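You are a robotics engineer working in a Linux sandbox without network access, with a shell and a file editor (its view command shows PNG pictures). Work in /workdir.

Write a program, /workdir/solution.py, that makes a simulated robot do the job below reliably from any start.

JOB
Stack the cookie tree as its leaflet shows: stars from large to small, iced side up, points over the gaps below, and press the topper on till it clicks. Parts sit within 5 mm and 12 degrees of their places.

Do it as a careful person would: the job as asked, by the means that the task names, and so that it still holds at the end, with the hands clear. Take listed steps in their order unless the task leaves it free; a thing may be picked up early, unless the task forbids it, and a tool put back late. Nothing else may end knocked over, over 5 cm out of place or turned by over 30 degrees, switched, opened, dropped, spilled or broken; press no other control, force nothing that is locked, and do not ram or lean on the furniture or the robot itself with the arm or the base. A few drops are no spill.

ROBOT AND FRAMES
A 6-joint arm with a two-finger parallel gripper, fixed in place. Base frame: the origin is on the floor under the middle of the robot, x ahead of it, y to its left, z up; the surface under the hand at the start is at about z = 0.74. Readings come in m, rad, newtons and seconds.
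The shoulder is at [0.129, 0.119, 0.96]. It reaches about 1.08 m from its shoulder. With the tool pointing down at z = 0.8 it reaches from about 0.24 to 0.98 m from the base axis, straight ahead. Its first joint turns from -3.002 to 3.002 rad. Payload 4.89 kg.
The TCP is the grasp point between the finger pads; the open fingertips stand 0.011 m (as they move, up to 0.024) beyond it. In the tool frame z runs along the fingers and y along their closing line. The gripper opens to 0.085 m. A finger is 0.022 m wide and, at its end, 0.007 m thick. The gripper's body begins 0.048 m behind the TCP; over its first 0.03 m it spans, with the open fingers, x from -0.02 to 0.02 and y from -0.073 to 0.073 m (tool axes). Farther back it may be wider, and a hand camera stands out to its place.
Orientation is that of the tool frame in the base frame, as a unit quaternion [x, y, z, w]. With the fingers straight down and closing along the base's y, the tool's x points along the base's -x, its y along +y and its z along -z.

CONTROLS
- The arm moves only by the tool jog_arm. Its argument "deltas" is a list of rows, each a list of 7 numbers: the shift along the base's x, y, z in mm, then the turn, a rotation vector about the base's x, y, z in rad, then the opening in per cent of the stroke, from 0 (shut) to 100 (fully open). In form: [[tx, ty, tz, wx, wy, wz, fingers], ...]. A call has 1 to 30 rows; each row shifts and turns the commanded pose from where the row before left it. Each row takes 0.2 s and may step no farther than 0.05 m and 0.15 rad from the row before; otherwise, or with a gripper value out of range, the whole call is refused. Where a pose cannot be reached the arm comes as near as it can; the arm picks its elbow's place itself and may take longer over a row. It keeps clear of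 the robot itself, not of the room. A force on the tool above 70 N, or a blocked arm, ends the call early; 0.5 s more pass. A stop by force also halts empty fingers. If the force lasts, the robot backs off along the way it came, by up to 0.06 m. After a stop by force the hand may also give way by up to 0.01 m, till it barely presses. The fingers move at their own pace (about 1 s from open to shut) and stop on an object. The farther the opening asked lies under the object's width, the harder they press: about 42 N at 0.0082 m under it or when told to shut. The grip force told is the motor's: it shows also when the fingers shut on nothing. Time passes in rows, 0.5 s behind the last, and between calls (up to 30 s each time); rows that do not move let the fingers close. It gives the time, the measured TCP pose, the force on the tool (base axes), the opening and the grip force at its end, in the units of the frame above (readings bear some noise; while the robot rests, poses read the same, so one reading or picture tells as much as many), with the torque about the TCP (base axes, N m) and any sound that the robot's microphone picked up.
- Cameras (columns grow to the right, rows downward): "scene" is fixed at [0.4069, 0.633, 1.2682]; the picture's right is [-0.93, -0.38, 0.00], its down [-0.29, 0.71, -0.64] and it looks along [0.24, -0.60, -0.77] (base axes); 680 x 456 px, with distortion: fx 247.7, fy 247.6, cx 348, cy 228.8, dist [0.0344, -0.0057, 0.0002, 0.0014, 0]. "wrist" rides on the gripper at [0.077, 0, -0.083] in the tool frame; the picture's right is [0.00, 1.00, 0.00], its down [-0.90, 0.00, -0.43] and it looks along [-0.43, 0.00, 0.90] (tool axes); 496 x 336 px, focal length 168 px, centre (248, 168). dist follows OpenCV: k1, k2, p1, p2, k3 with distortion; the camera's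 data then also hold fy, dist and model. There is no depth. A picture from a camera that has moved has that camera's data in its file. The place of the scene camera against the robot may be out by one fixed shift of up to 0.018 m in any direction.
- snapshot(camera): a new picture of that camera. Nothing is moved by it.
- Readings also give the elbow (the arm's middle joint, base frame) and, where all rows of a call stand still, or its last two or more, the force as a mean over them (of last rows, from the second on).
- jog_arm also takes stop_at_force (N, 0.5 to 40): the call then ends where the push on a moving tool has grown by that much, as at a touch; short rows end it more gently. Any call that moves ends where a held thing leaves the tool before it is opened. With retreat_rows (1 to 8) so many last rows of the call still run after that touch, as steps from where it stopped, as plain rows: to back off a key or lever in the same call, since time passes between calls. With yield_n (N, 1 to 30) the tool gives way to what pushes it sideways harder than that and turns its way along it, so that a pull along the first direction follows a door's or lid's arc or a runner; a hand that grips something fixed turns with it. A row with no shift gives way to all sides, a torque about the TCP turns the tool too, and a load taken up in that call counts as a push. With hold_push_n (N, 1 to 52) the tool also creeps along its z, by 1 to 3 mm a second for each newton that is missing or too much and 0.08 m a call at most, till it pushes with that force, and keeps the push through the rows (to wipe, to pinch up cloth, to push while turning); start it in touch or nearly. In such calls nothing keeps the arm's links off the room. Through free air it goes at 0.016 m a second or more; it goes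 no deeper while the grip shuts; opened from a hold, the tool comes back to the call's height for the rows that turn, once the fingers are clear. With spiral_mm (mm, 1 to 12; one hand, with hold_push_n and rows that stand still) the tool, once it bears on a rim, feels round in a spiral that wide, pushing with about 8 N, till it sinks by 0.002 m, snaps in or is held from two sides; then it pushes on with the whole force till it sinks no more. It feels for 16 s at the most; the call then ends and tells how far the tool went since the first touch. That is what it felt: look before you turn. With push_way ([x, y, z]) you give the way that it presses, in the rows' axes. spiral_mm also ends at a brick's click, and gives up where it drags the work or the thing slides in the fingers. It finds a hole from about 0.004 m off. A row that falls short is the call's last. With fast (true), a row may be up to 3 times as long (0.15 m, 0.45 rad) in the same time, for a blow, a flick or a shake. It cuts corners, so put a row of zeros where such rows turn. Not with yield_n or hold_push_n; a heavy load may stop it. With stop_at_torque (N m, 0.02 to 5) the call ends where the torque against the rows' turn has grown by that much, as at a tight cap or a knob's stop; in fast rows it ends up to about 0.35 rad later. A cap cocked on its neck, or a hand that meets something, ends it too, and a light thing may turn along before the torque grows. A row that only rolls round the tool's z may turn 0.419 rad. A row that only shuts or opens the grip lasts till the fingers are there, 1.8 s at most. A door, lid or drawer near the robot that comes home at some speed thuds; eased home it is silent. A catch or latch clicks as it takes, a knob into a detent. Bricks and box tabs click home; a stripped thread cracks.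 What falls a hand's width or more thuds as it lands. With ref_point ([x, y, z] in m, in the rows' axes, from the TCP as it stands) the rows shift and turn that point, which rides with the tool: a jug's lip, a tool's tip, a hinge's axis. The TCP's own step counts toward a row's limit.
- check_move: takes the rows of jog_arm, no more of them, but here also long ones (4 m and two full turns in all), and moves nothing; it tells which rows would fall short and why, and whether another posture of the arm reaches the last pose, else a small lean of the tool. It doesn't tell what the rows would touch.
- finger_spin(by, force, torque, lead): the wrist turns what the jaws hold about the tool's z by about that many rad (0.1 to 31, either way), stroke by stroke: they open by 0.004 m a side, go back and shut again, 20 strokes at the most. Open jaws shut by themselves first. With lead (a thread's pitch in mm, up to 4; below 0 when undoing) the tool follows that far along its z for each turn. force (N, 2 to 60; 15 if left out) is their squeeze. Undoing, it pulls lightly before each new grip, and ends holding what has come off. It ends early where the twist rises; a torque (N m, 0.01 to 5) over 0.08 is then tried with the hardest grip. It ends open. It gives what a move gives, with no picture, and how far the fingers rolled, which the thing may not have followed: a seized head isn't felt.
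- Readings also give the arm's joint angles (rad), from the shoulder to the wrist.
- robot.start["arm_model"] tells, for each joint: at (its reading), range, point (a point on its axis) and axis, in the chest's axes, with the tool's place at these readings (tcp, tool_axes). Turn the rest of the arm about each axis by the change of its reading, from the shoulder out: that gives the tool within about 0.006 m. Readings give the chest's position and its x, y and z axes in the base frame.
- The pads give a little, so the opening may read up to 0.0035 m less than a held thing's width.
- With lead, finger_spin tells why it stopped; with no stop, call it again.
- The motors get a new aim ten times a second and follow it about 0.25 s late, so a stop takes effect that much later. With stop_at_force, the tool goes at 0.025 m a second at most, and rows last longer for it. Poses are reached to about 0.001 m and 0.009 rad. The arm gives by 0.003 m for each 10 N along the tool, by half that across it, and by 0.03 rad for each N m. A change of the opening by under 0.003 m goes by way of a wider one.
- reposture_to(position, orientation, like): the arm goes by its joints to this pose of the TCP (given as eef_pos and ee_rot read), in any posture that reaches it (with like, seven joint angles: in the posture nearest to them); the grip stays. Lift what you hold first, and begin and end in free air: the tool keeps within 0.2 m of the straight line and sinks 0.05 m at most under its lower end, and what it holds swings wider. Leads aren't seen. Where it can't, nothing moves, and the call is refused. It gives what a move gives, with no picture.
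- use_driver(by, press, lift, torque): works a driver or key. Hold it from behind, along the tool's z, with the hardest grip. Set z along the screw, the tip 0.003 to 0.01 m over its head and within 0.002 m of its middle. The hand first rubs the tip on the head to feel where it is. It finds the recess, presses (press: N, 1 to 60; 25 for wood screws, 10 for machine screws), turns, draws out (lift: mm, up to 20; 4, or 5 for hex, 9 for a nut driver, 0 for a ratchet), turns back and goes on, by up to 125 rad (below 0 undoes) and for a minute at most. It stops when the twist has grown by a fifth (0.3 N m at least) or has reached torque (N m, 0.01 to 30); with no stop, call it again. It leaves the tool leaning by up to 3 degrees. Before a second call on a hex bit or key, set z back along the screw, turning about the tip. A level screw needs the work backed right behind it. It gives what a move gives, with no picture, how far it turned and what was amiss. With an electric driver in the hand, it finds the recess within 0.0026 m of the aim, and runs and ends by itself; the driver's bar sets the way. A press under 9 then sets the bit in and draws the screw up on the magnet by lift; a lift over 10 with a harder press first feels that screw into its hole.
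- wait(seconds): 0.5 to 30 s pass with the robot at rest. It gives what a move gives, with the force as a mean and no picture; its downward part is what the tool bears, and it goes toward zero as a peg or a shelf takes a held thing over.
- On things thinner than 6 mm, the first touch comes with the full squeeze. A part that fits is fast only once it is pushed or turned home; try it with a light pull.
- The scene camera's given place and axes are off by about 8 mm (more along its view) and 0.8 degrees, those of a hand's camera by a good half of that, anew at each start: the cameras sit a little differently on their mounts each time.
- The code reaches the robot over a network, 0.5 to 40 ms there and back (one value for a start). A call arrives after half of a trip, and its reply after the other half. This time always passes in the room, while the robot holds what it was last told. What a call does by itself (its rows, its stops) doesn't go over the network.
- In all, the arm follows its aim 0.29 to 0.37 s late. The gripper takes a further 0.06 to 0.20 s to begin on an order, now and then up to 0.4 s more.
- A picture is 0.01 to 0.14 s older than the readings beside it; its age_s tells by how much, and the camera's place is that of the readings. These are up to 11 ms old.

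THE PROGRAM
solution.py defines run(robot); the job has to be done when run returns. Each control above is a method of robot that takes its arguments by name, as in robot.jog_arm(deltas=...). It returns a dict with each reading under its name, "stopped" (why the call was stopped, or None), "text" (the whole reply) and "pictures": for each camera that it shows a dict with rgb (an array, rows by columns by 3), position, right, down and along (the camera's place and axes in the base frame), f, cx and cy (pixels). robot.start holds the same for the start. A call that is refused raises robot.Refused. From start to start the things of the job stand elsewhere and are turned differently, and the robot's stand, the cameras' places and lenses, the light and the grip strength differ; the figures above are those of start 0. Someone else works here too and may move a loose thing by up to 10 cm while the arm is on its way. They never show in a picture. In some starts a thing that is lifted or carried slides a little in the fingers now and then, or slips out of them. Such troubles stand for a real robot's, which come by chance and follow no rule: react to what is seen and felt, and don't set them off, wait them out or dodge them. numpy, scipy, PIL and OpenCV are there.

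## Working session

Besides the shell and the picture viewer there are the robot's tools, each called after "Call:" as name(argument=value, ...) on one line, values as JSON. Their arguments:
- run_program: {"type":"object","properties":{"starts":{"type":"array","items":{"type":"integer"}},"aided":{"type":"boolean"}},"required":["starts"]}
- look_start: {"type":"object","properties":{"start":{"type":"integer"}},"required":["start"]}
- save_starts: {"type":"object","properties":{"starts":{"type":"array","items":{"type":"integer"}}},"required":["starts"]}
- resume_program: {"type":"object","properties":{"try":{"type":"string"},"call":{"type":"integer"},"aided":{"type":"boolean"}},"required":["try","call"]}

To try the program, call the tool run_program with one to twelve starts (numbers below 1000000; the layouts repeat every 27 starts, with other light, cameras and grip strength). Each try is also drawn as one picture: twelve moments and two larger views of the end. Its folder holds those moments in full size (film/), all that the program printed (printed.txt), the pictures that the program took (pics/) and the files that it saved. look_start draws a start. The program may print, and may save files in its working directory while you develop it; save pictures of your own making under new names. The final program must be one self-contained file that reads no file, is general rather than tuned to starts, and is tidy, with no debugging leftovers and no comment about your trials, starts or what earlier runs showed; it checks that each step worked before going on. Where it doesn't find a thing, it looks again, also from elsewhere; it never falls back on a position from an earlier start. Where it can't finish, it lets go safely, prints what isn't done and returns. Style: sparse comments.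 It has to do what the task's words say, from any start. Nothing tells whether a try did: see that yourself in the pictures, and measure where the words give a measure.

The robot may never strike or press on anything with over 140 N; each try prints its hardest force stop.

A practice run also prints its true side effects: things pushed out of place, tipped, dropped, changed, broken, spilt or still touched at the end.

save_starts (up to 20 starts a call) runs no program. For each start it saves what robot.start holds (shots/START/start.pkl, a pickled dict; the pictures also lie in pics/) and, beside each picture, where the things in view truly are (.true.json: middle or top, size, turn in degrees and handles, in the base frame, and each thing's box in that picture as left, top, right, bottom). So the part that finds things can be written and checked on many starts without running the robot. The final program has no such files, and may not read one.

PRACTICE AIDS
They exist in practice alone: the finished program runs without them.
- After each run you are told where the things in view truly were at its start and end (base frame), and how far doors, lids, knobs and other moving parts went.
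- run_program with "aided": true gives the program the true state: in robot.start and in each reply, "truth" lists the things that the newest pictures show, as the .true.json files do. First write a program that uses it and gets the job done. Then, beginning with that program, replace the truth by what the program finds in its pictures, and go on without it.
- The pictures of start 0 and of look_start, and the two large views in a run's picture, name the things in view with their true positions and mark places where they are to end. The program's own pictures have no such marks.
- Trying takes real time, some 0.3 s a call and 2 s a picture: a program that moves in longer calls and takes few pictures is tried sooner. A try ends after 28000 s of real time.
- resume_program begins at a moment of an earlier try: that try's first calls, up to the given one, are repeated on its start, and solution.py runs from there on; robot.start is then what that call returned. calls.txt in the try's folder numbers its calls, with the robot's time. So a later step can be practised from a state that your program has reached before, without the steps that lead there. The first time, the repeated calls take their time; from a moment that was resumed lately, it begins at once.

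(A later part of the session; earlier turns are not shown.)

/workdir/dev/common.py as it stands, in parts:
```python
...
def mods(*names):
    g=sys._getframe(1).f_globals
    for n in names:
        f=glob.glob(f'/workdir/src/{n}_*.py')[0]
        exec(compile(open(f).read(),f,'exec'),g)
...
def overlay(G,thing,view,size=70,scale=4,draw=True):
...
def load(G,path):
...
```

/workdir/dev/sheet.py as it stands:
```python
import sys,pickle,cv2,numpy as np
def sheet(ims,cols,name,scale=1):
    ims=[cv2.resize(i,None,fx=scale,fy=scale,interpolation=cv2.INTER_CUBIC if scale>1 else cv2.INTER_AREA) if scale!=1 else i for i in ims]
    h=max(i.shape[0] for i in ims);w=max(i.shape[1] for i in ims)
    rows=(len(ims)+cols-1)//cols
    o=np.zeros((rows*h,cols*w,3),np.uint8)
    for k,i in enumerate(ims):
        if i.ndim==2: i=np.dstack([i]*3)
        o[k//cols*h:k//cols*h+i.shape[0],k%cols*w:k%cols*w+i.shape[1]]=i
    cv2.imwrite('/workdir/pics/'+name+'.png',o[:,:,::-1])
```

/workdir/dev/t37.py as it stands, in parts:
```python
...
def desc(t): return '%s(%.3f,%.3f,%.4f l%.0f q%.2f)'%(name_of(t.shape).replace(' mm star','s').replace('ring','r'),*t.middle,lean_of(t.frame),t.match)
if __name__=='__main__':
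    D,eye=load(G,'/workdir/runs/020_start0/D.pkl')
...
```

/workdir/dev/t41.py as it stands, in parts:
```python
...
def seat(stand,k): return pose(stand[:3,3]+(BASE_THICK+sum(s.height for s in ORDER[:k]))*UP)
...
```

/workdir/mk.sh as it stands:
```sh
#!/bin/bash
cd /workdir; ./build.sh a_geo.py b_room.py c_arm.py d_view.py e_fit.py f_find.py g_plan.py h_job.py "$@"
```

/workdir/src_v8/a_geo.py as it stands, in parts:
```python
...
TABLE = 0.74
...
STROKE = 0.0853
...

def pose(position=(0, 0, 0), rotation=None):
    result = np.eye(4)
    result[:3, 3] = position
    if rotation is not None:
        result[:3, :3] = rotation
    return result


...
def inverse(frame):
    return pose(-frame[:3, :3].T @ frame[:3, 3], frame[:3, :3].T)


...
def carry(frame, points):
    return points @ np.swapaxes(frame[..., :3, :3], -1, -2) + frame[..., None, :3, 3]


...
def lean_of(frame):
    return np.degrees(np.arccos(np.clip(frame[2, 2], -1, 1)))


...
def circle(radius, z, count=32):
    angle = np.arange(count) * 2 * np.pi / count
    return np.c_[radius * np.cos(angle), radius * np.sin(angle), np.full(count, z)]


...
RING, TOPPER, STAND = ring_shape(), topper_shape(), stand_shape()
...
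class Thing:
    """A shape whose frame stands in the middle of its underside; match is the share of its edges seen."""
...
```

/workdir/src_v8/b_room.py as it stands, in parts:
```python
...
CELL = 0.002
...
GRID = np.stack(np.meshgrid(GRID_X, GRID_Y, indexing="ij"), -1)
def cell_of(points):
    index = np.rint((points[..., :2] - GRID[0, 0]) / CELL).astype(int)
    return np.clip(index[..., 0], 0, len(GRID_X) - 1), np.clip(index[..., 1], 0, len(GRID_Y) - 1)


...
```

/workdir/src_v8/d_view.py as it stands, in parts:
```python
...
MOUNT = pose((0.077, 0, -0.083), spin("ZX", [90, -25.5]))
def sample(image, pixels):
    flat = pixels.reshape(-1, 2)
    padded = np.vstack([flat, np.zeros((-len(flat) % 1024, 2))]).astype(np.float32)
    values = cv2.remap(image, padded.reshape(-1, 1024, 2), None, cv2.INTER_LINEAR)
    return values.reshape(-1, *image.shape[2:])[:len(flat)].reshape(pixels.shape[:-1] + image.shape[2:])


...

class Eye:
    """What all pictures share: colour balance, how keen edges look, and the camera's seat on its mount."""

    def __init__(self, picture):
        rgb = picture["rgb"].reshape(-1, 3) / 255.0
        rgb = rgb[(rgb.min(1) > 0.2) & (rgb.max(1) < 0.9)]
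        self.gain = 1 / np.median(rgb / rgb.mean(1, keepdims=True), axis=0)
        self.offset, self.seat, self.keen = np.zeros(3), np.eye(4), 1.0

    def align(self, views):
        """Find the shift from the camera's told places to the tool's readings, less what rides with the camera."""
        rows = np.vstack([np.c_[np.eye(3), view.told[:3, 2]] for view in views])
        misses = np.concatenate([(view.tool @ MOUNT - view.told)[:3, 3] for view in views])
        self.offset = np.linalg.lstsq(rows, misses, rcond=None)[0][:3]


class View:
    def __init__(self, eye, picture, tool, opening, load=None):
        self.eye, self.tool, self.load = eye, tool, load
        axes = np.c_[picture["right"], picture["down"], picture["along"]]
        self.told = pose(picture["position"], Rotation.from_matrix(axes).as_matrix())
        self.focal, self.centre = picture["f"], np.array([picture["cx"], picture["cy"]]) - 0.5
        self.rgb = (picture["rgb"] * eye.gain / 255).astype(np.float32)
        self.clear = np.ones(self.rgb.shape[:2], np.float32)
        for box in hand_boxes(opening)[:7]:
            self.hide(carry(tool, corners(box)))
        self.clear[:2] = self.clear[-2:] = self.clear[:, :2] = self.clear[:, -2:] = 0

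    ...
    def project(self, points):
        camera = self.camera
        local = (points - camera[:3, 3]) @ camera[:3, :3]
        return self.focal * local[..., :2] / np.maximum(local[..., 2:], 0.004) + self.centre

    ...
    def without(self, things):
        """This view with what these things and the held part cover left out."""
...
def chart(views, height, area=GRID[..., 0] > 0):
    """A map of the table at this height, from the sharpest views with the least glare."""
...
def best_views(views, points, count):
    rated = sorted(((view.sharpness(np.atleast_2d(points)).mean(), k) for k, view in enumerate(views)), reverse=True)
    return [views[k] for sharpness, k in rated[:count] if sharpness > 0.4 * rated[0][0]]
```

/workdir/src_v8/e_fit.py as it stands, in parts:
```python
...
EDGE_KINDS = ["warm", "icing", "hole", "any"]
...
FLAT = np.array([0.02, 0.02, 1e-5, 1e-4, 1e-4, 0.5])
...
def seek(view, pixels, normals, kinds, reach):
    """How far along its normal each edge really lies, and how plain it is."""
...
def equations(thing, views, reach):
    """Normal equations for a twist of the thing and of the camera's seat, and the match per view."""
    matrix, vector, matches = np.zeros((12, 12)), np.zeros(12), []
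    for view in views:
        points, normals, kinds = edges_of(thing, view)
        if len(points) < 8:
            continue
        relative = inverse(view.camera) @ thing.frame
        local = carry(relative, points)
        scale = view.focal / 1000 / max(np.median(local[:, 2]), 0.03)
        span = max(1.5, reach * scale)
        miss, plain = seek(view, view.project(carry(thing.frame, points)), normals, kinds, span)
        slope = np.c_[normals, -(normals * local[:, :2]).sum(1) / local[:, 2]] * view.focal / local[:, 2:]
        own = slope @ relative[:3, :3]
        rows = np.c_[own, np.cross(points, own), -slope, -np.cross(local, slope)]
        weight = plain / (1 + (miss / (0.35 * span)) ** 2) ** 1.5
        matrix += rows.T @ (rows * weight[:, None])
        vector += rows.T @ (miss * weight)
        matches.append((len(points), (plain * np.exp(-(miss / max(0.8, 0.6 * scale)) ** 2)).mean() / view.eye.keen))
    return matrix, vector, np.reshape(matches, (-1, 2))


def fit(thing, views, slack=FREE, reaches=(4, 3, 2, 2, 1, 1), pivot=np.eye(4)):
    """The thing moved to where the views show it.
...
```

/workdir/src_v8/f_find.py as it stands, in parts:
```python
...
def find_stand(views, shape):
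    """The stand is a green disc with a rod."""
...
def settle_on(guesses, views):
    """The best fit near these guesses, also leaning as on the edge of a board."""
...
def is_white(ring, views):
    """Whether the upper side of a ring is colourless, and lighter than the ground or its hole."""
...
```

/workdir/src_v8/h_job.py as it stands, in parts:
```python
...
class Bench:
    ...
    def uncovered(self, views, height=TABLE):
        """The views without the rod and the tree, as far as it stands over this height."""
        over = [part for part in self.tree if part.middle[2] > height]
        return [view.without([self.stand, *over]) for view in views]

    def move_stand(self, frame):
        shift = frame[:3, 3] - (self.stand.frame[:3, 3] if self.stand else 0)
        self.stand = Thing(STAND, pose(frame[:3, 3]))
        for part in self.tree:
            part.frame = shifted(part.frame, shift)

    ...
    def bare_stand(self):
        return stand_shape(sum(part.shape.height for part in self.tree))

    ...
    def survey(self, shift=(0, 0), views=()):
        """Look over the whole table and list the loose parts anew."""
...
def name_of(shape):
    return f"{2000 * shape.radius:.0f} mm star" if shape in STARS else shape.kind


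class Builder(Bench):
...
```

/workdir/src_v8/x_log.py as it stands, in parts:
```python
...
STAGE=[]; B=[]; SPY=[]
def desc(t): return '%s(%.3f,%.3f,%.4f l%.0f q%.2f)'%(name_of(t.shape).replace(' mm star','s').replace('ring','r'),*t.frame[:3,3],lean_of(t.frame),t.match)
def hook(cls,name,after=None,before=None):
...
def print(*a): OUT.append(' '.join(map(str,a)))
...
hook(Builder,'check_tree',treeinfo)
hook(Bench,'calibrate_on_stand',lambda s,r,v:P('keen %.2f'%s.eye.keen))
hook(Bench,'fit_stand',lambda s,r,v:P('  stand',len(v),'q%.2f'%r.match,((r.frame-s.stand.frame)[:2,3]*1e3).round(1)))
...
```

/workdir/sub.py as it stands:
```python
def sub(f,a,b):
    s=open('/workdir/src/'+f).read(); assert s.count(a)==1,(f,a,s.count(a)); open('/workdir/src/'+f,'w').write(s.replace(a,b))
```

View /workdir/pics/s6.png

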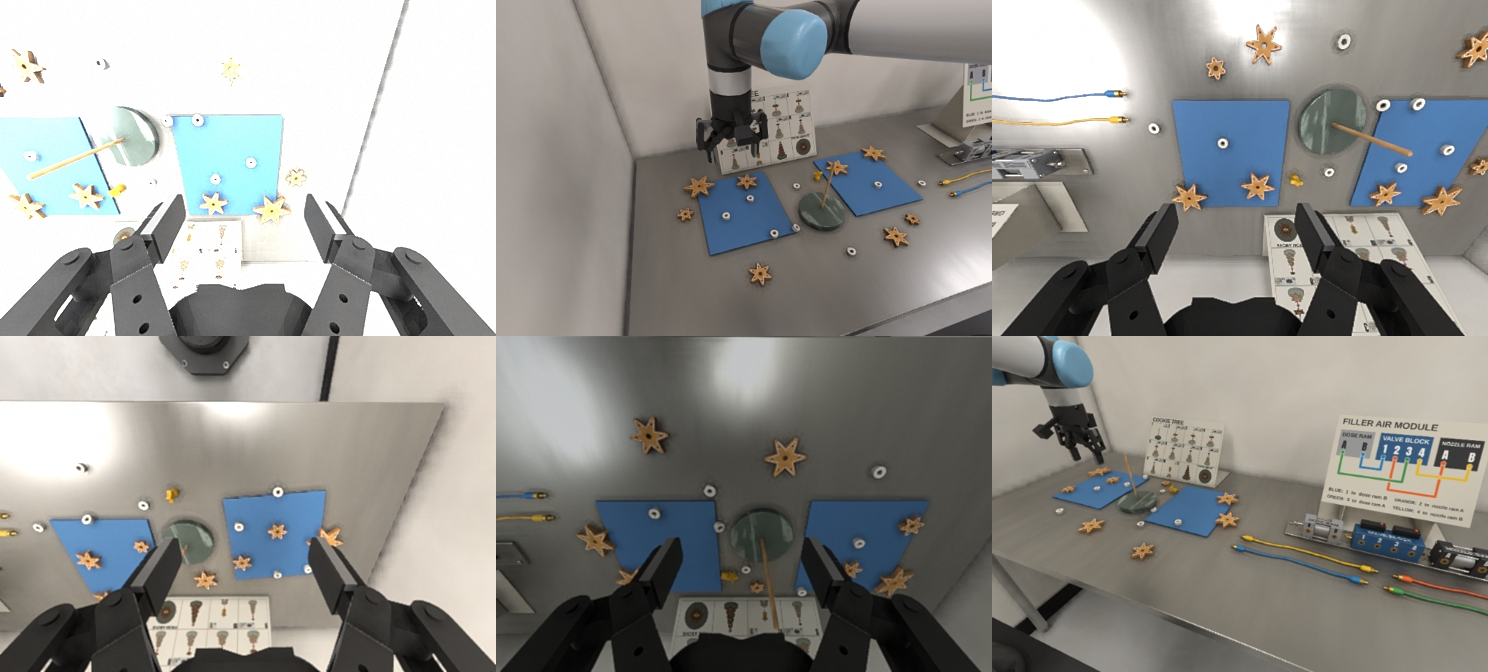

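```bash
cd /workdir; cat > dev/t74.py <<'E'
from common import *
import json,re
mods('a','b','c','d','e','f','g','h'); G=globals()
def pics(d):
    fs=sorted(glob.glob('/workdir/runs/%s/pics/*_wrist.json'%d),key=lambda f:int(re.search(r'pics/(\d+)_',f)[1])); out=[]
    for f in fs:
        j={k:np.array(v) if isinstance(v,list) else v for k,v in json.load(open(f)).items()}; j['rgb']=cv2.imread(f[:-4]+'png')[...,::-1].copy(); out.append(j)
    return out
def V(eye,p,w=STROKE):
    told=pose(p['position'],Rotation.from_matrix(np.c_[p['right'],p['down'],p['along']]).as_matrix())
    return View(eye,p,told@inverse(MOUNT),w)
def desc(t): return '%s(%.3f,%.3f,%.4f l%.0f q%.2f)'%(name_of(t.shape).replace(' mm star','s').replace('ring','r'),*t.middle,lean_of(t.frame),t.match)
def first(d):
    P=pics(d); eye=Eye(P[0])
    b=Builder.__new__(Builder); b.eye=eye; b.parts,b.tree,b.sightings=[],[],[]; b.held=b.stand=None
    b.surface=np.full(GRID.shape[:2],TABLE,np.float32)
    b.move_stand(find_stand([V(eye,P[1]).without([])],b.bare_stand()).frame)
    Q=list(P[2:13]); b.look_at=lambda *a:[V(eye,Q.pop(0))] if Q else []
    b.survey(); return b,P
if __name__=='__main__':
    for d in sys.argv[1:]:
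        b,P=first(d); print(d,'gain',b.eye.gain,'keen %.2f'%b.eye.keen,b.eye.seat[:3,3]*1e3,b.stand.frame[:2,3],'leaflet',(b.leaflet>TABLE).sum(),'boards',(b.surface>TABLE).sum())
        print(len(b.parts),' '.join(desc(p) for p in b.parts))
E
cd dev; OMP_NUM_THREADS=1 python3 t74.py 041_start97; python3 - <<'E'
import cv2,numpy as np
def px(f,L):
    a=cv2.imread('/workdir/'+f)[...,::-1]; print(f,[(n,np.median(a[y-1:y+2,x-1:x+2].reshape(-1,3),0).astype(int).tolist()) for n,x,y in L])
px('runs/041_start97/pics/010_wrist.png',[('star',124,170),('star2',385,185),('top',173,160),('rod',140,57),('board',40,60),('base',200,90)])
px('runs/041_start97/pics/012_wrist.png',[('star',330,122),('top',376,81),('top',381,81)])
px('runs/041_start97/pics/035_wrist.png',[('star',445,70),('side',410,85)])
px('runs/026_start43/pics/000_wrist.png',[('star',270,187),('top',304,181),('board',230,120),('base',330,100)])
E
```

```text
041_start97 gain [0.9971 1.     1.0034] keen 0.63 [ 2.2292  4.3657 -0.6377] [0.556  0.0818] leaflet 51750 boards 37592
9 topper(0.706,0.016,0.7637 l0 q1.11) r(0.758,-0.243,0.7594 l120 q0.84) r(0.673,0.295,0.7563 l15 q0.79) r(0.513,0.268,0.7557 l6 q0.78) r(0.622,0.392,0.7569 l10 q0.77) r(0.515,0.193,0.7523 l45 q0.74) r(0.602,-0.177,0.7558 l11 q0.69) r(0.692,-0.061,0.7647 l69 q0.65) r(0.731,-0.263,0.7564 l110 q0.58)
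runs/041_start97/pics/010_wrist.png [('star', [253, 254, 177]), ('star2', [255, 254, 186]), ('top', [255, 252, 86]), ('rod', [243, 196, 135]), ('board', [216, 255, 255]), ('base', [167, 186, 173])]
runs/041_start97/pics/012_wrist.png [('star', [254, 254, 190]), ('top', [255, 255, 117]), ('top', [255, 255, 118])]
runs/041_start97/pics/035_wrist.png [('star', [255, 255, 195]), ('side', [255, 255, 200])]
runs/026_start43/pics/000_wrist.png [('star', [207, 149, 85]), ('top', [205, 157, 44]), ('board', [84, 124, 172]), ('base', [95, 104, 96])]
```

```bash
cd /workdir; python3 - <<'E'
from sub import sub
sub('d_view.py','''class Eye:
''','''def unclipped(rgb):
    """Where red is burnt out, restore it as on dough or, if there is little blue, as on the topper."""
    red, green, blue = rgb.transpose(2, 0, 1)
    restored = green + np.interp(blue / (green + 0.01), [0.45, 0.55], [0.35, 1]) * (green - blue)
    return np.dstack([np.where(red > 0.97, np.maximum(red, restored), red), green, blue])


class Eye:
''')
sub('d_view.py','(picture["rgb"] * eye.gain / 255).astype','(unclipped(picture["rgb"] / 255) * eye.gain).astype')
E
cd dev; cat > t75.py <<'E'
from t74 import *; import t74; globals().update({k:v for k,v in vars(t74).items() if k!='__name__'})
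b,P=first('041_start97'); print('keen %.2f'%b.eye.keen,b.eye.seat[:3,3]*1e3,b.stand.frame[:2,3]); print(len(b.parts),' '.join(desc(p) for p in b.parts))
views=b.uncovered([V(b.eye,p) for p in P[2:13]])
rgb,_=chart(views,TABLE+.012); im=u8(rgb/1.3)
m=(b.leaflet>TABLE)*1+(b.surface>TABLE)*2+(b.ground>TABLE+.015)*4
e=cv2.morphologyEx(m.astype(np.uint8),cv2.MORPH_GRADIENT,np.ones((2,2)))>0; im[e]=(255,0,0)
for p in b.parts:
    c=cell_of(p.middle); cv2.circle(im,(int(c[1]),int(c[0])),int(p.shape.radius/CELL)+2,(0,160,0),1)
cv2.imwrite('/workdir/pics/s6.png',cv2.resize(im[80:480,150:760],None,fx=2.2,fy=2.2)[::-1,::-1,::-1])
E
OMP_NUM_THREADS=1 python3 t75.py
```

```text
keen 0.80 [ 1.8889  3.5963 -0.339 ] [0.5558 0.0818]
15 topper(0.706,0.015,0.7647 l2 q0.90) 84s(0.756,0.282,0.7551 l1 q0.70) 94s(0.729,-0.085,0.7559 l0 q0.66) r(0.623,0.392,0.7569 l13 q0.61) r(0.673,0.295,0.7563 l15 q0.61) r(0.513,0.267,0.7558 l7 q0.61) r(0.515,0.193,0.7525 l45 q0.58) r(0.602,-0.177,0.7553 l13 q0.55) 114s(0.782,0.457,0.7548 l2 q0.50) r(0.736,0.303,0.7698 l28 q0.42) 54s(0.674,0.520,0.7455 l7 q0.41) 104s(0.766,-0.282,0.7524 l5 q0.39) 74s(0.401,-0.087,0.7477 l1 q0.38) 64s(0.409,0.349,0.7466 l4 q0.37) 44s(0.441,-0.184,0.7454 l17 q0.32)
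```

View /workdir/pics/s6.png

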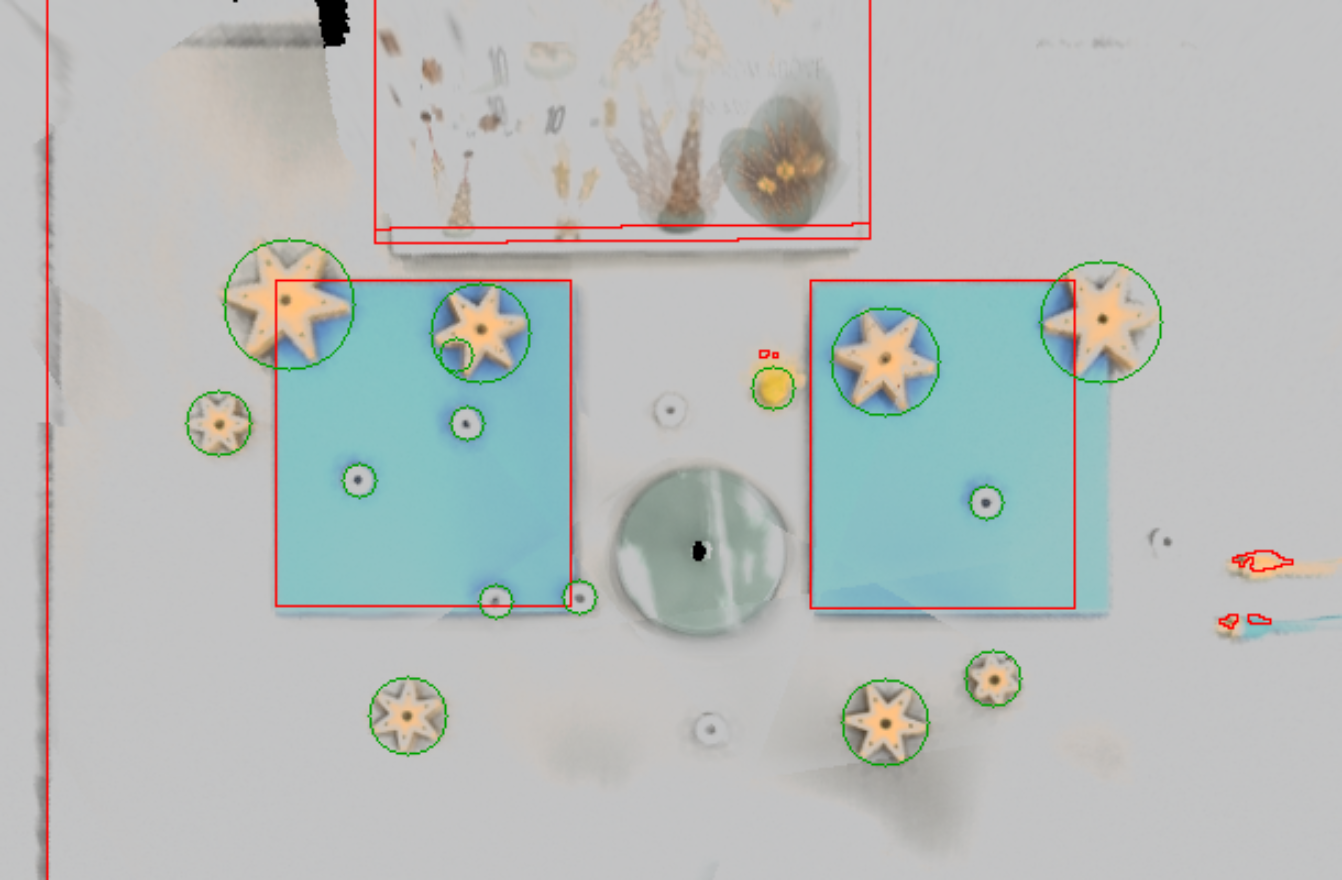

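```bash
cd /workdir; python3 - <<'E'
from sub import sub
sub('d_view.py','''        self.clear = np.ones(self.rgb''','''        self.burnt = cv2.erode((picture["rgb"].min(2) > 235).astype(np.float32), np.ones((3, 3)))
        self.clear = np.ones(self.rgb''')
sub('e_fit.py','''        miss, plain = seek(view, view.project(carry(thing.frame, points)), normals, kinds, span)
''','''        pixels = view.project(carry(thing.frame, points))
        miss, plain = seek(view, pixels, normals, kinds, span)
''')
sub('e_fit.py','''        matches.append((len(points), (plain * np.exp(-(miss / max(0.8, 0.6 * scale)) ** 2)).mean() / view.eye.keen))
''','''        burnt = sample(view.burnt, pixels) * (kinds == EDGE_KINDS.index("any"))
        count = max(len(points) - burnt.sum(), len(points) / 2)
        matches.append((count, plain @ np.exp(-(miss / max(0.8, 0.6 * scale)) ** 2) / count / view.eye.keen))
''')
E
cd dev; OMP_NUM_THREADS=1 python3 t75.py; cat > t76.py <<'E'
from t74 import *; import t74; globals().update({k:v for k,v in vars(t74).items() if k!='__name__'})
b,P=first('041_start97'); views=b.uncovered([V(b.eye,p) for p in P[2:13]]); T=[]
for xy in ((.688,.109),(.568,-.343),(.397,.073)):
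    g=Thing(RING,pose((*xy,TABLE))); n=best_views(views,g.middle,4); t=settle_on([g],n); f=fit(g,n,FLAT)
    print(desc(t),desc(f),is_white(t,n),[ '%.2f'%fit(g,[v],FLAT).match for v in n]); r=[overlay(G,f,v,36,6,k) for v in n[:3] for k in (0,1)]; T.append(np.hstack(r+[r[0]*0]*(6-len(r))))
cv2.imwrite('/workdir/pics/s6.png',np.vstack(T)[...,::-1])
E
OMP_NUM_THREADS=1 python3 t76.py
```

```text
keen 0.85 [ 1.9571  3.5819 -0.3391] [0.5558 0.0818]
15 topper(0.706,0.015,0.7647 l2 q0.84) r(0.515,0.192,0.7526 l30 q0.75) r(0.513,0.267,0.7558 l7 q0.73) r(0.673,0.295,0.7563 l15 q0.67) 84s(0.756,0.282,0.7551 l1 q0.66) r(0.623,0.392,0.7569 l13 q0.65) 94s(0.729,-0.085,0.7559 l0 q0.62) r(0.689,0.109,0.7451 l7 q0.61) r(0.602,-0.177,0.7553 l13 q0.57) 114s(0.782,0.457,0.7548 l2 q0.47) 54s(0.674,0.520,0.7455 l7 q0.38) 104s(0.766,-0.282,0.7524 l5 q0.36) 74s(0.401,-0.087,0.7477 l1 q0.35) 64s(0.409,0.349,0.7466 l4 q0.35) 44s(0.441,-0.184,0.7454 l17 q0.30)
r(0.688,0.109,0.7446 l7 q0.61) r(0.688,0.110,0.7455 l0 q0.54) True ['0.63', '0.57', '0.39', '0.73']
r(0.566,-0.342,0.7443 l41 q0.58) r(0.567,-0.343,0.7455 l0 q0.46) False ['0.61', '0.44', '0.63', '0.35']
r(0.396,0.073,0.7489 l29 q0.58) r(0.397,0.073,0.7455 l0 q0.53) False ['0.04', '0.56', '0.66', '0.81']
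```

View /workdir/pics/s6.png

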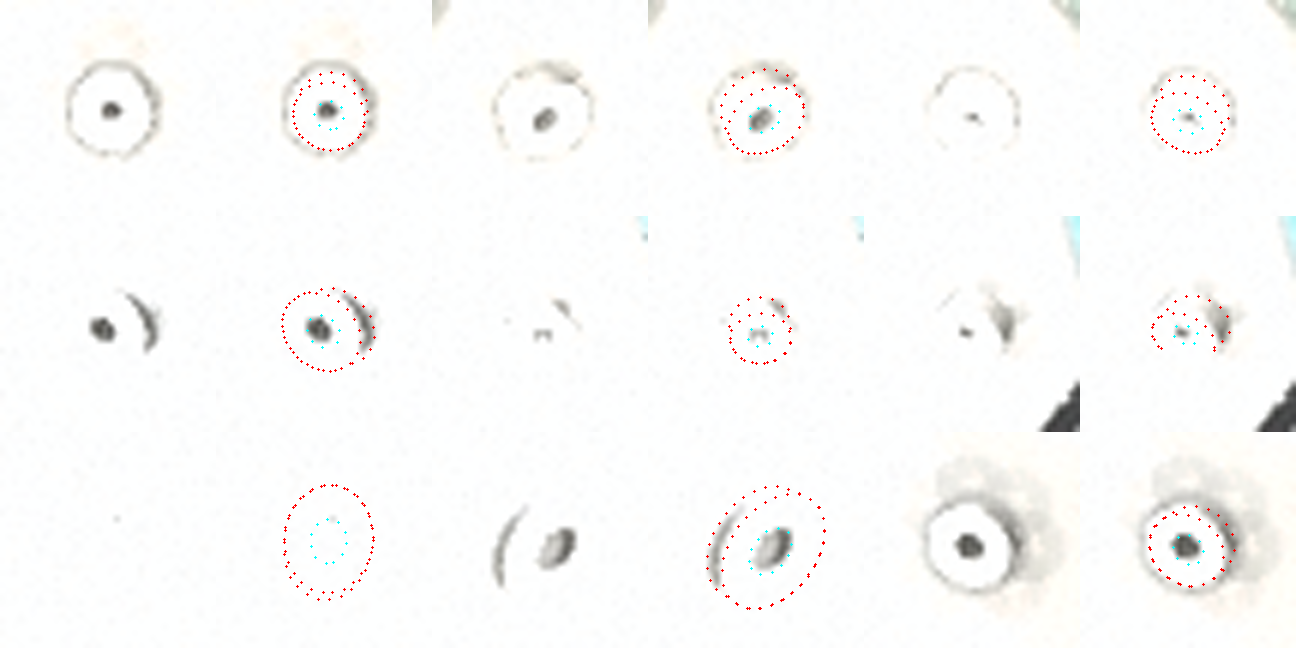

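```bash
cd /workdir; md5sum solution.py /tmp/clean_v8.py; diff -r src src_v8; wc -l src/*.py; ls runs | tail -15; ls runs/041_start98 runs/041_start98/film; ls runs/041_start98/pics | wc -l
```

```text
a337eb7757d81c28576280af81a8a177  solution.py
a337eb7757d81c28576280af81a8a177  /tmp/clean_v8.py
diff -r src/d_view.py src_v8/d_view.py
19,25d18
< def unclipped(rgb):
<     """Where red is burnt out, restore it as on dough or, if there is little blue, as on the topper."""
<     red, green, blue = rgb.transpose(2, 0, 1)
<     restored = green + np.interp(blue / (green + 0.01), [0.45, 0.55], [0.35, 1]) * (green - blue)
<     return np.dstack([np.where(red > 0.97, np.maximum(red, restored), red), green, blue])
< 
< 
48,49c41
<         self.rgb = (unclipped(picture["rgb"] / 255) * eye.gain).astype(np.float32)
<         self.burnt = cv2.erode((picture["rgb"].min(2) > 235).astype(np.float32), np.ones((3, 3)))
---
>         self.rgb = (picture["rgb"] * eye.gain / 255).astype(np.float32)
diff -r src/e_fit.py src_v8/e_fit.py
86,87c86
<         pixels = view.project(carry(thing.frame, points))
<         miss, plain = seek(view, pixels, normals, kinds, span)
---
>         miss, plain = seek(view, view.project(carry(thing.frame, points)), normals, kinds, span)
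94,96c93
<         burnt = sample(view.burnt, pixels) * (kinds == EDGE_KINDS.index("any"))
<         count = max(len(points) - burnt.sum(), len(points) / 2)
<         matches.append((count, plain @ np.exp(-(miss / max(0.8, 0.6 * scale)) ** 2) / count / view.eye.keen))
---
>         matches.append((len(points), (plain * np.exp(-(miss / max(0.8, 0.6 * scale)) ** 2)).mean() / view.eye.keen))
   284 src/a_geo.py
   129 src/b_room.py
    72 src/c_arm.py
   105 src/d_view.py
   135 src/e_fit.py
   336 src/f_find.py
   153 src/g_plan.py
   679 src/h_job.py
    40 src/x_collect.py
    18 src/x_drop.py
    30 src/x_exp1.py
     5 src/x_force.py
    94 src/x_log.py
    16 src/x_resume.py
     2 src/x_survey.py
  2098 total
039_start85
040_start32
040_start85
041_start100
041_start101
041_start102
041_start103
041_start104
041_start105
041_start106
041_start107
041_start96
041_start97
041_start98
041_start99
runs/041_start98:
calls.txt
film
film.png
pics
printed.txt
solution.py

runs/041_start98/film:
00_0s.png
01_40s.png
02_80s.png
03_122s.png
04_171s.png
05_250s.png
06_310s.png
07_443s.png
08_614s.png
09_813s.png
10_903s.png
11_1037s.png
266
```

```bash
cd /workdir; cat runs/041_start98/printed.txt | head -60; cat lg.sh; cat mk.sh
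```

```text
Trying again: stopped in row 8: the held thing left the tool.
Trying again: the ring is not where it was.
Trying again: stopped in row 11: the held thing left the tool.
#!/bin/bash
grep -v -E "touch|stand [12] q0.[5-9]|  load|let go|ADD|dropped on" /workdir/runs/$1/log.txt | sed -E 's/(survey [0-9]+ [^)]*\)).*/\1/' | cut -c1-150
#!/bin/bash
cd /workdir; ./build.sh a_geo.py b_room.py c_arm.py d_view.py e_fit.py f_find.py g_plan.py h_job.py "$@"
```

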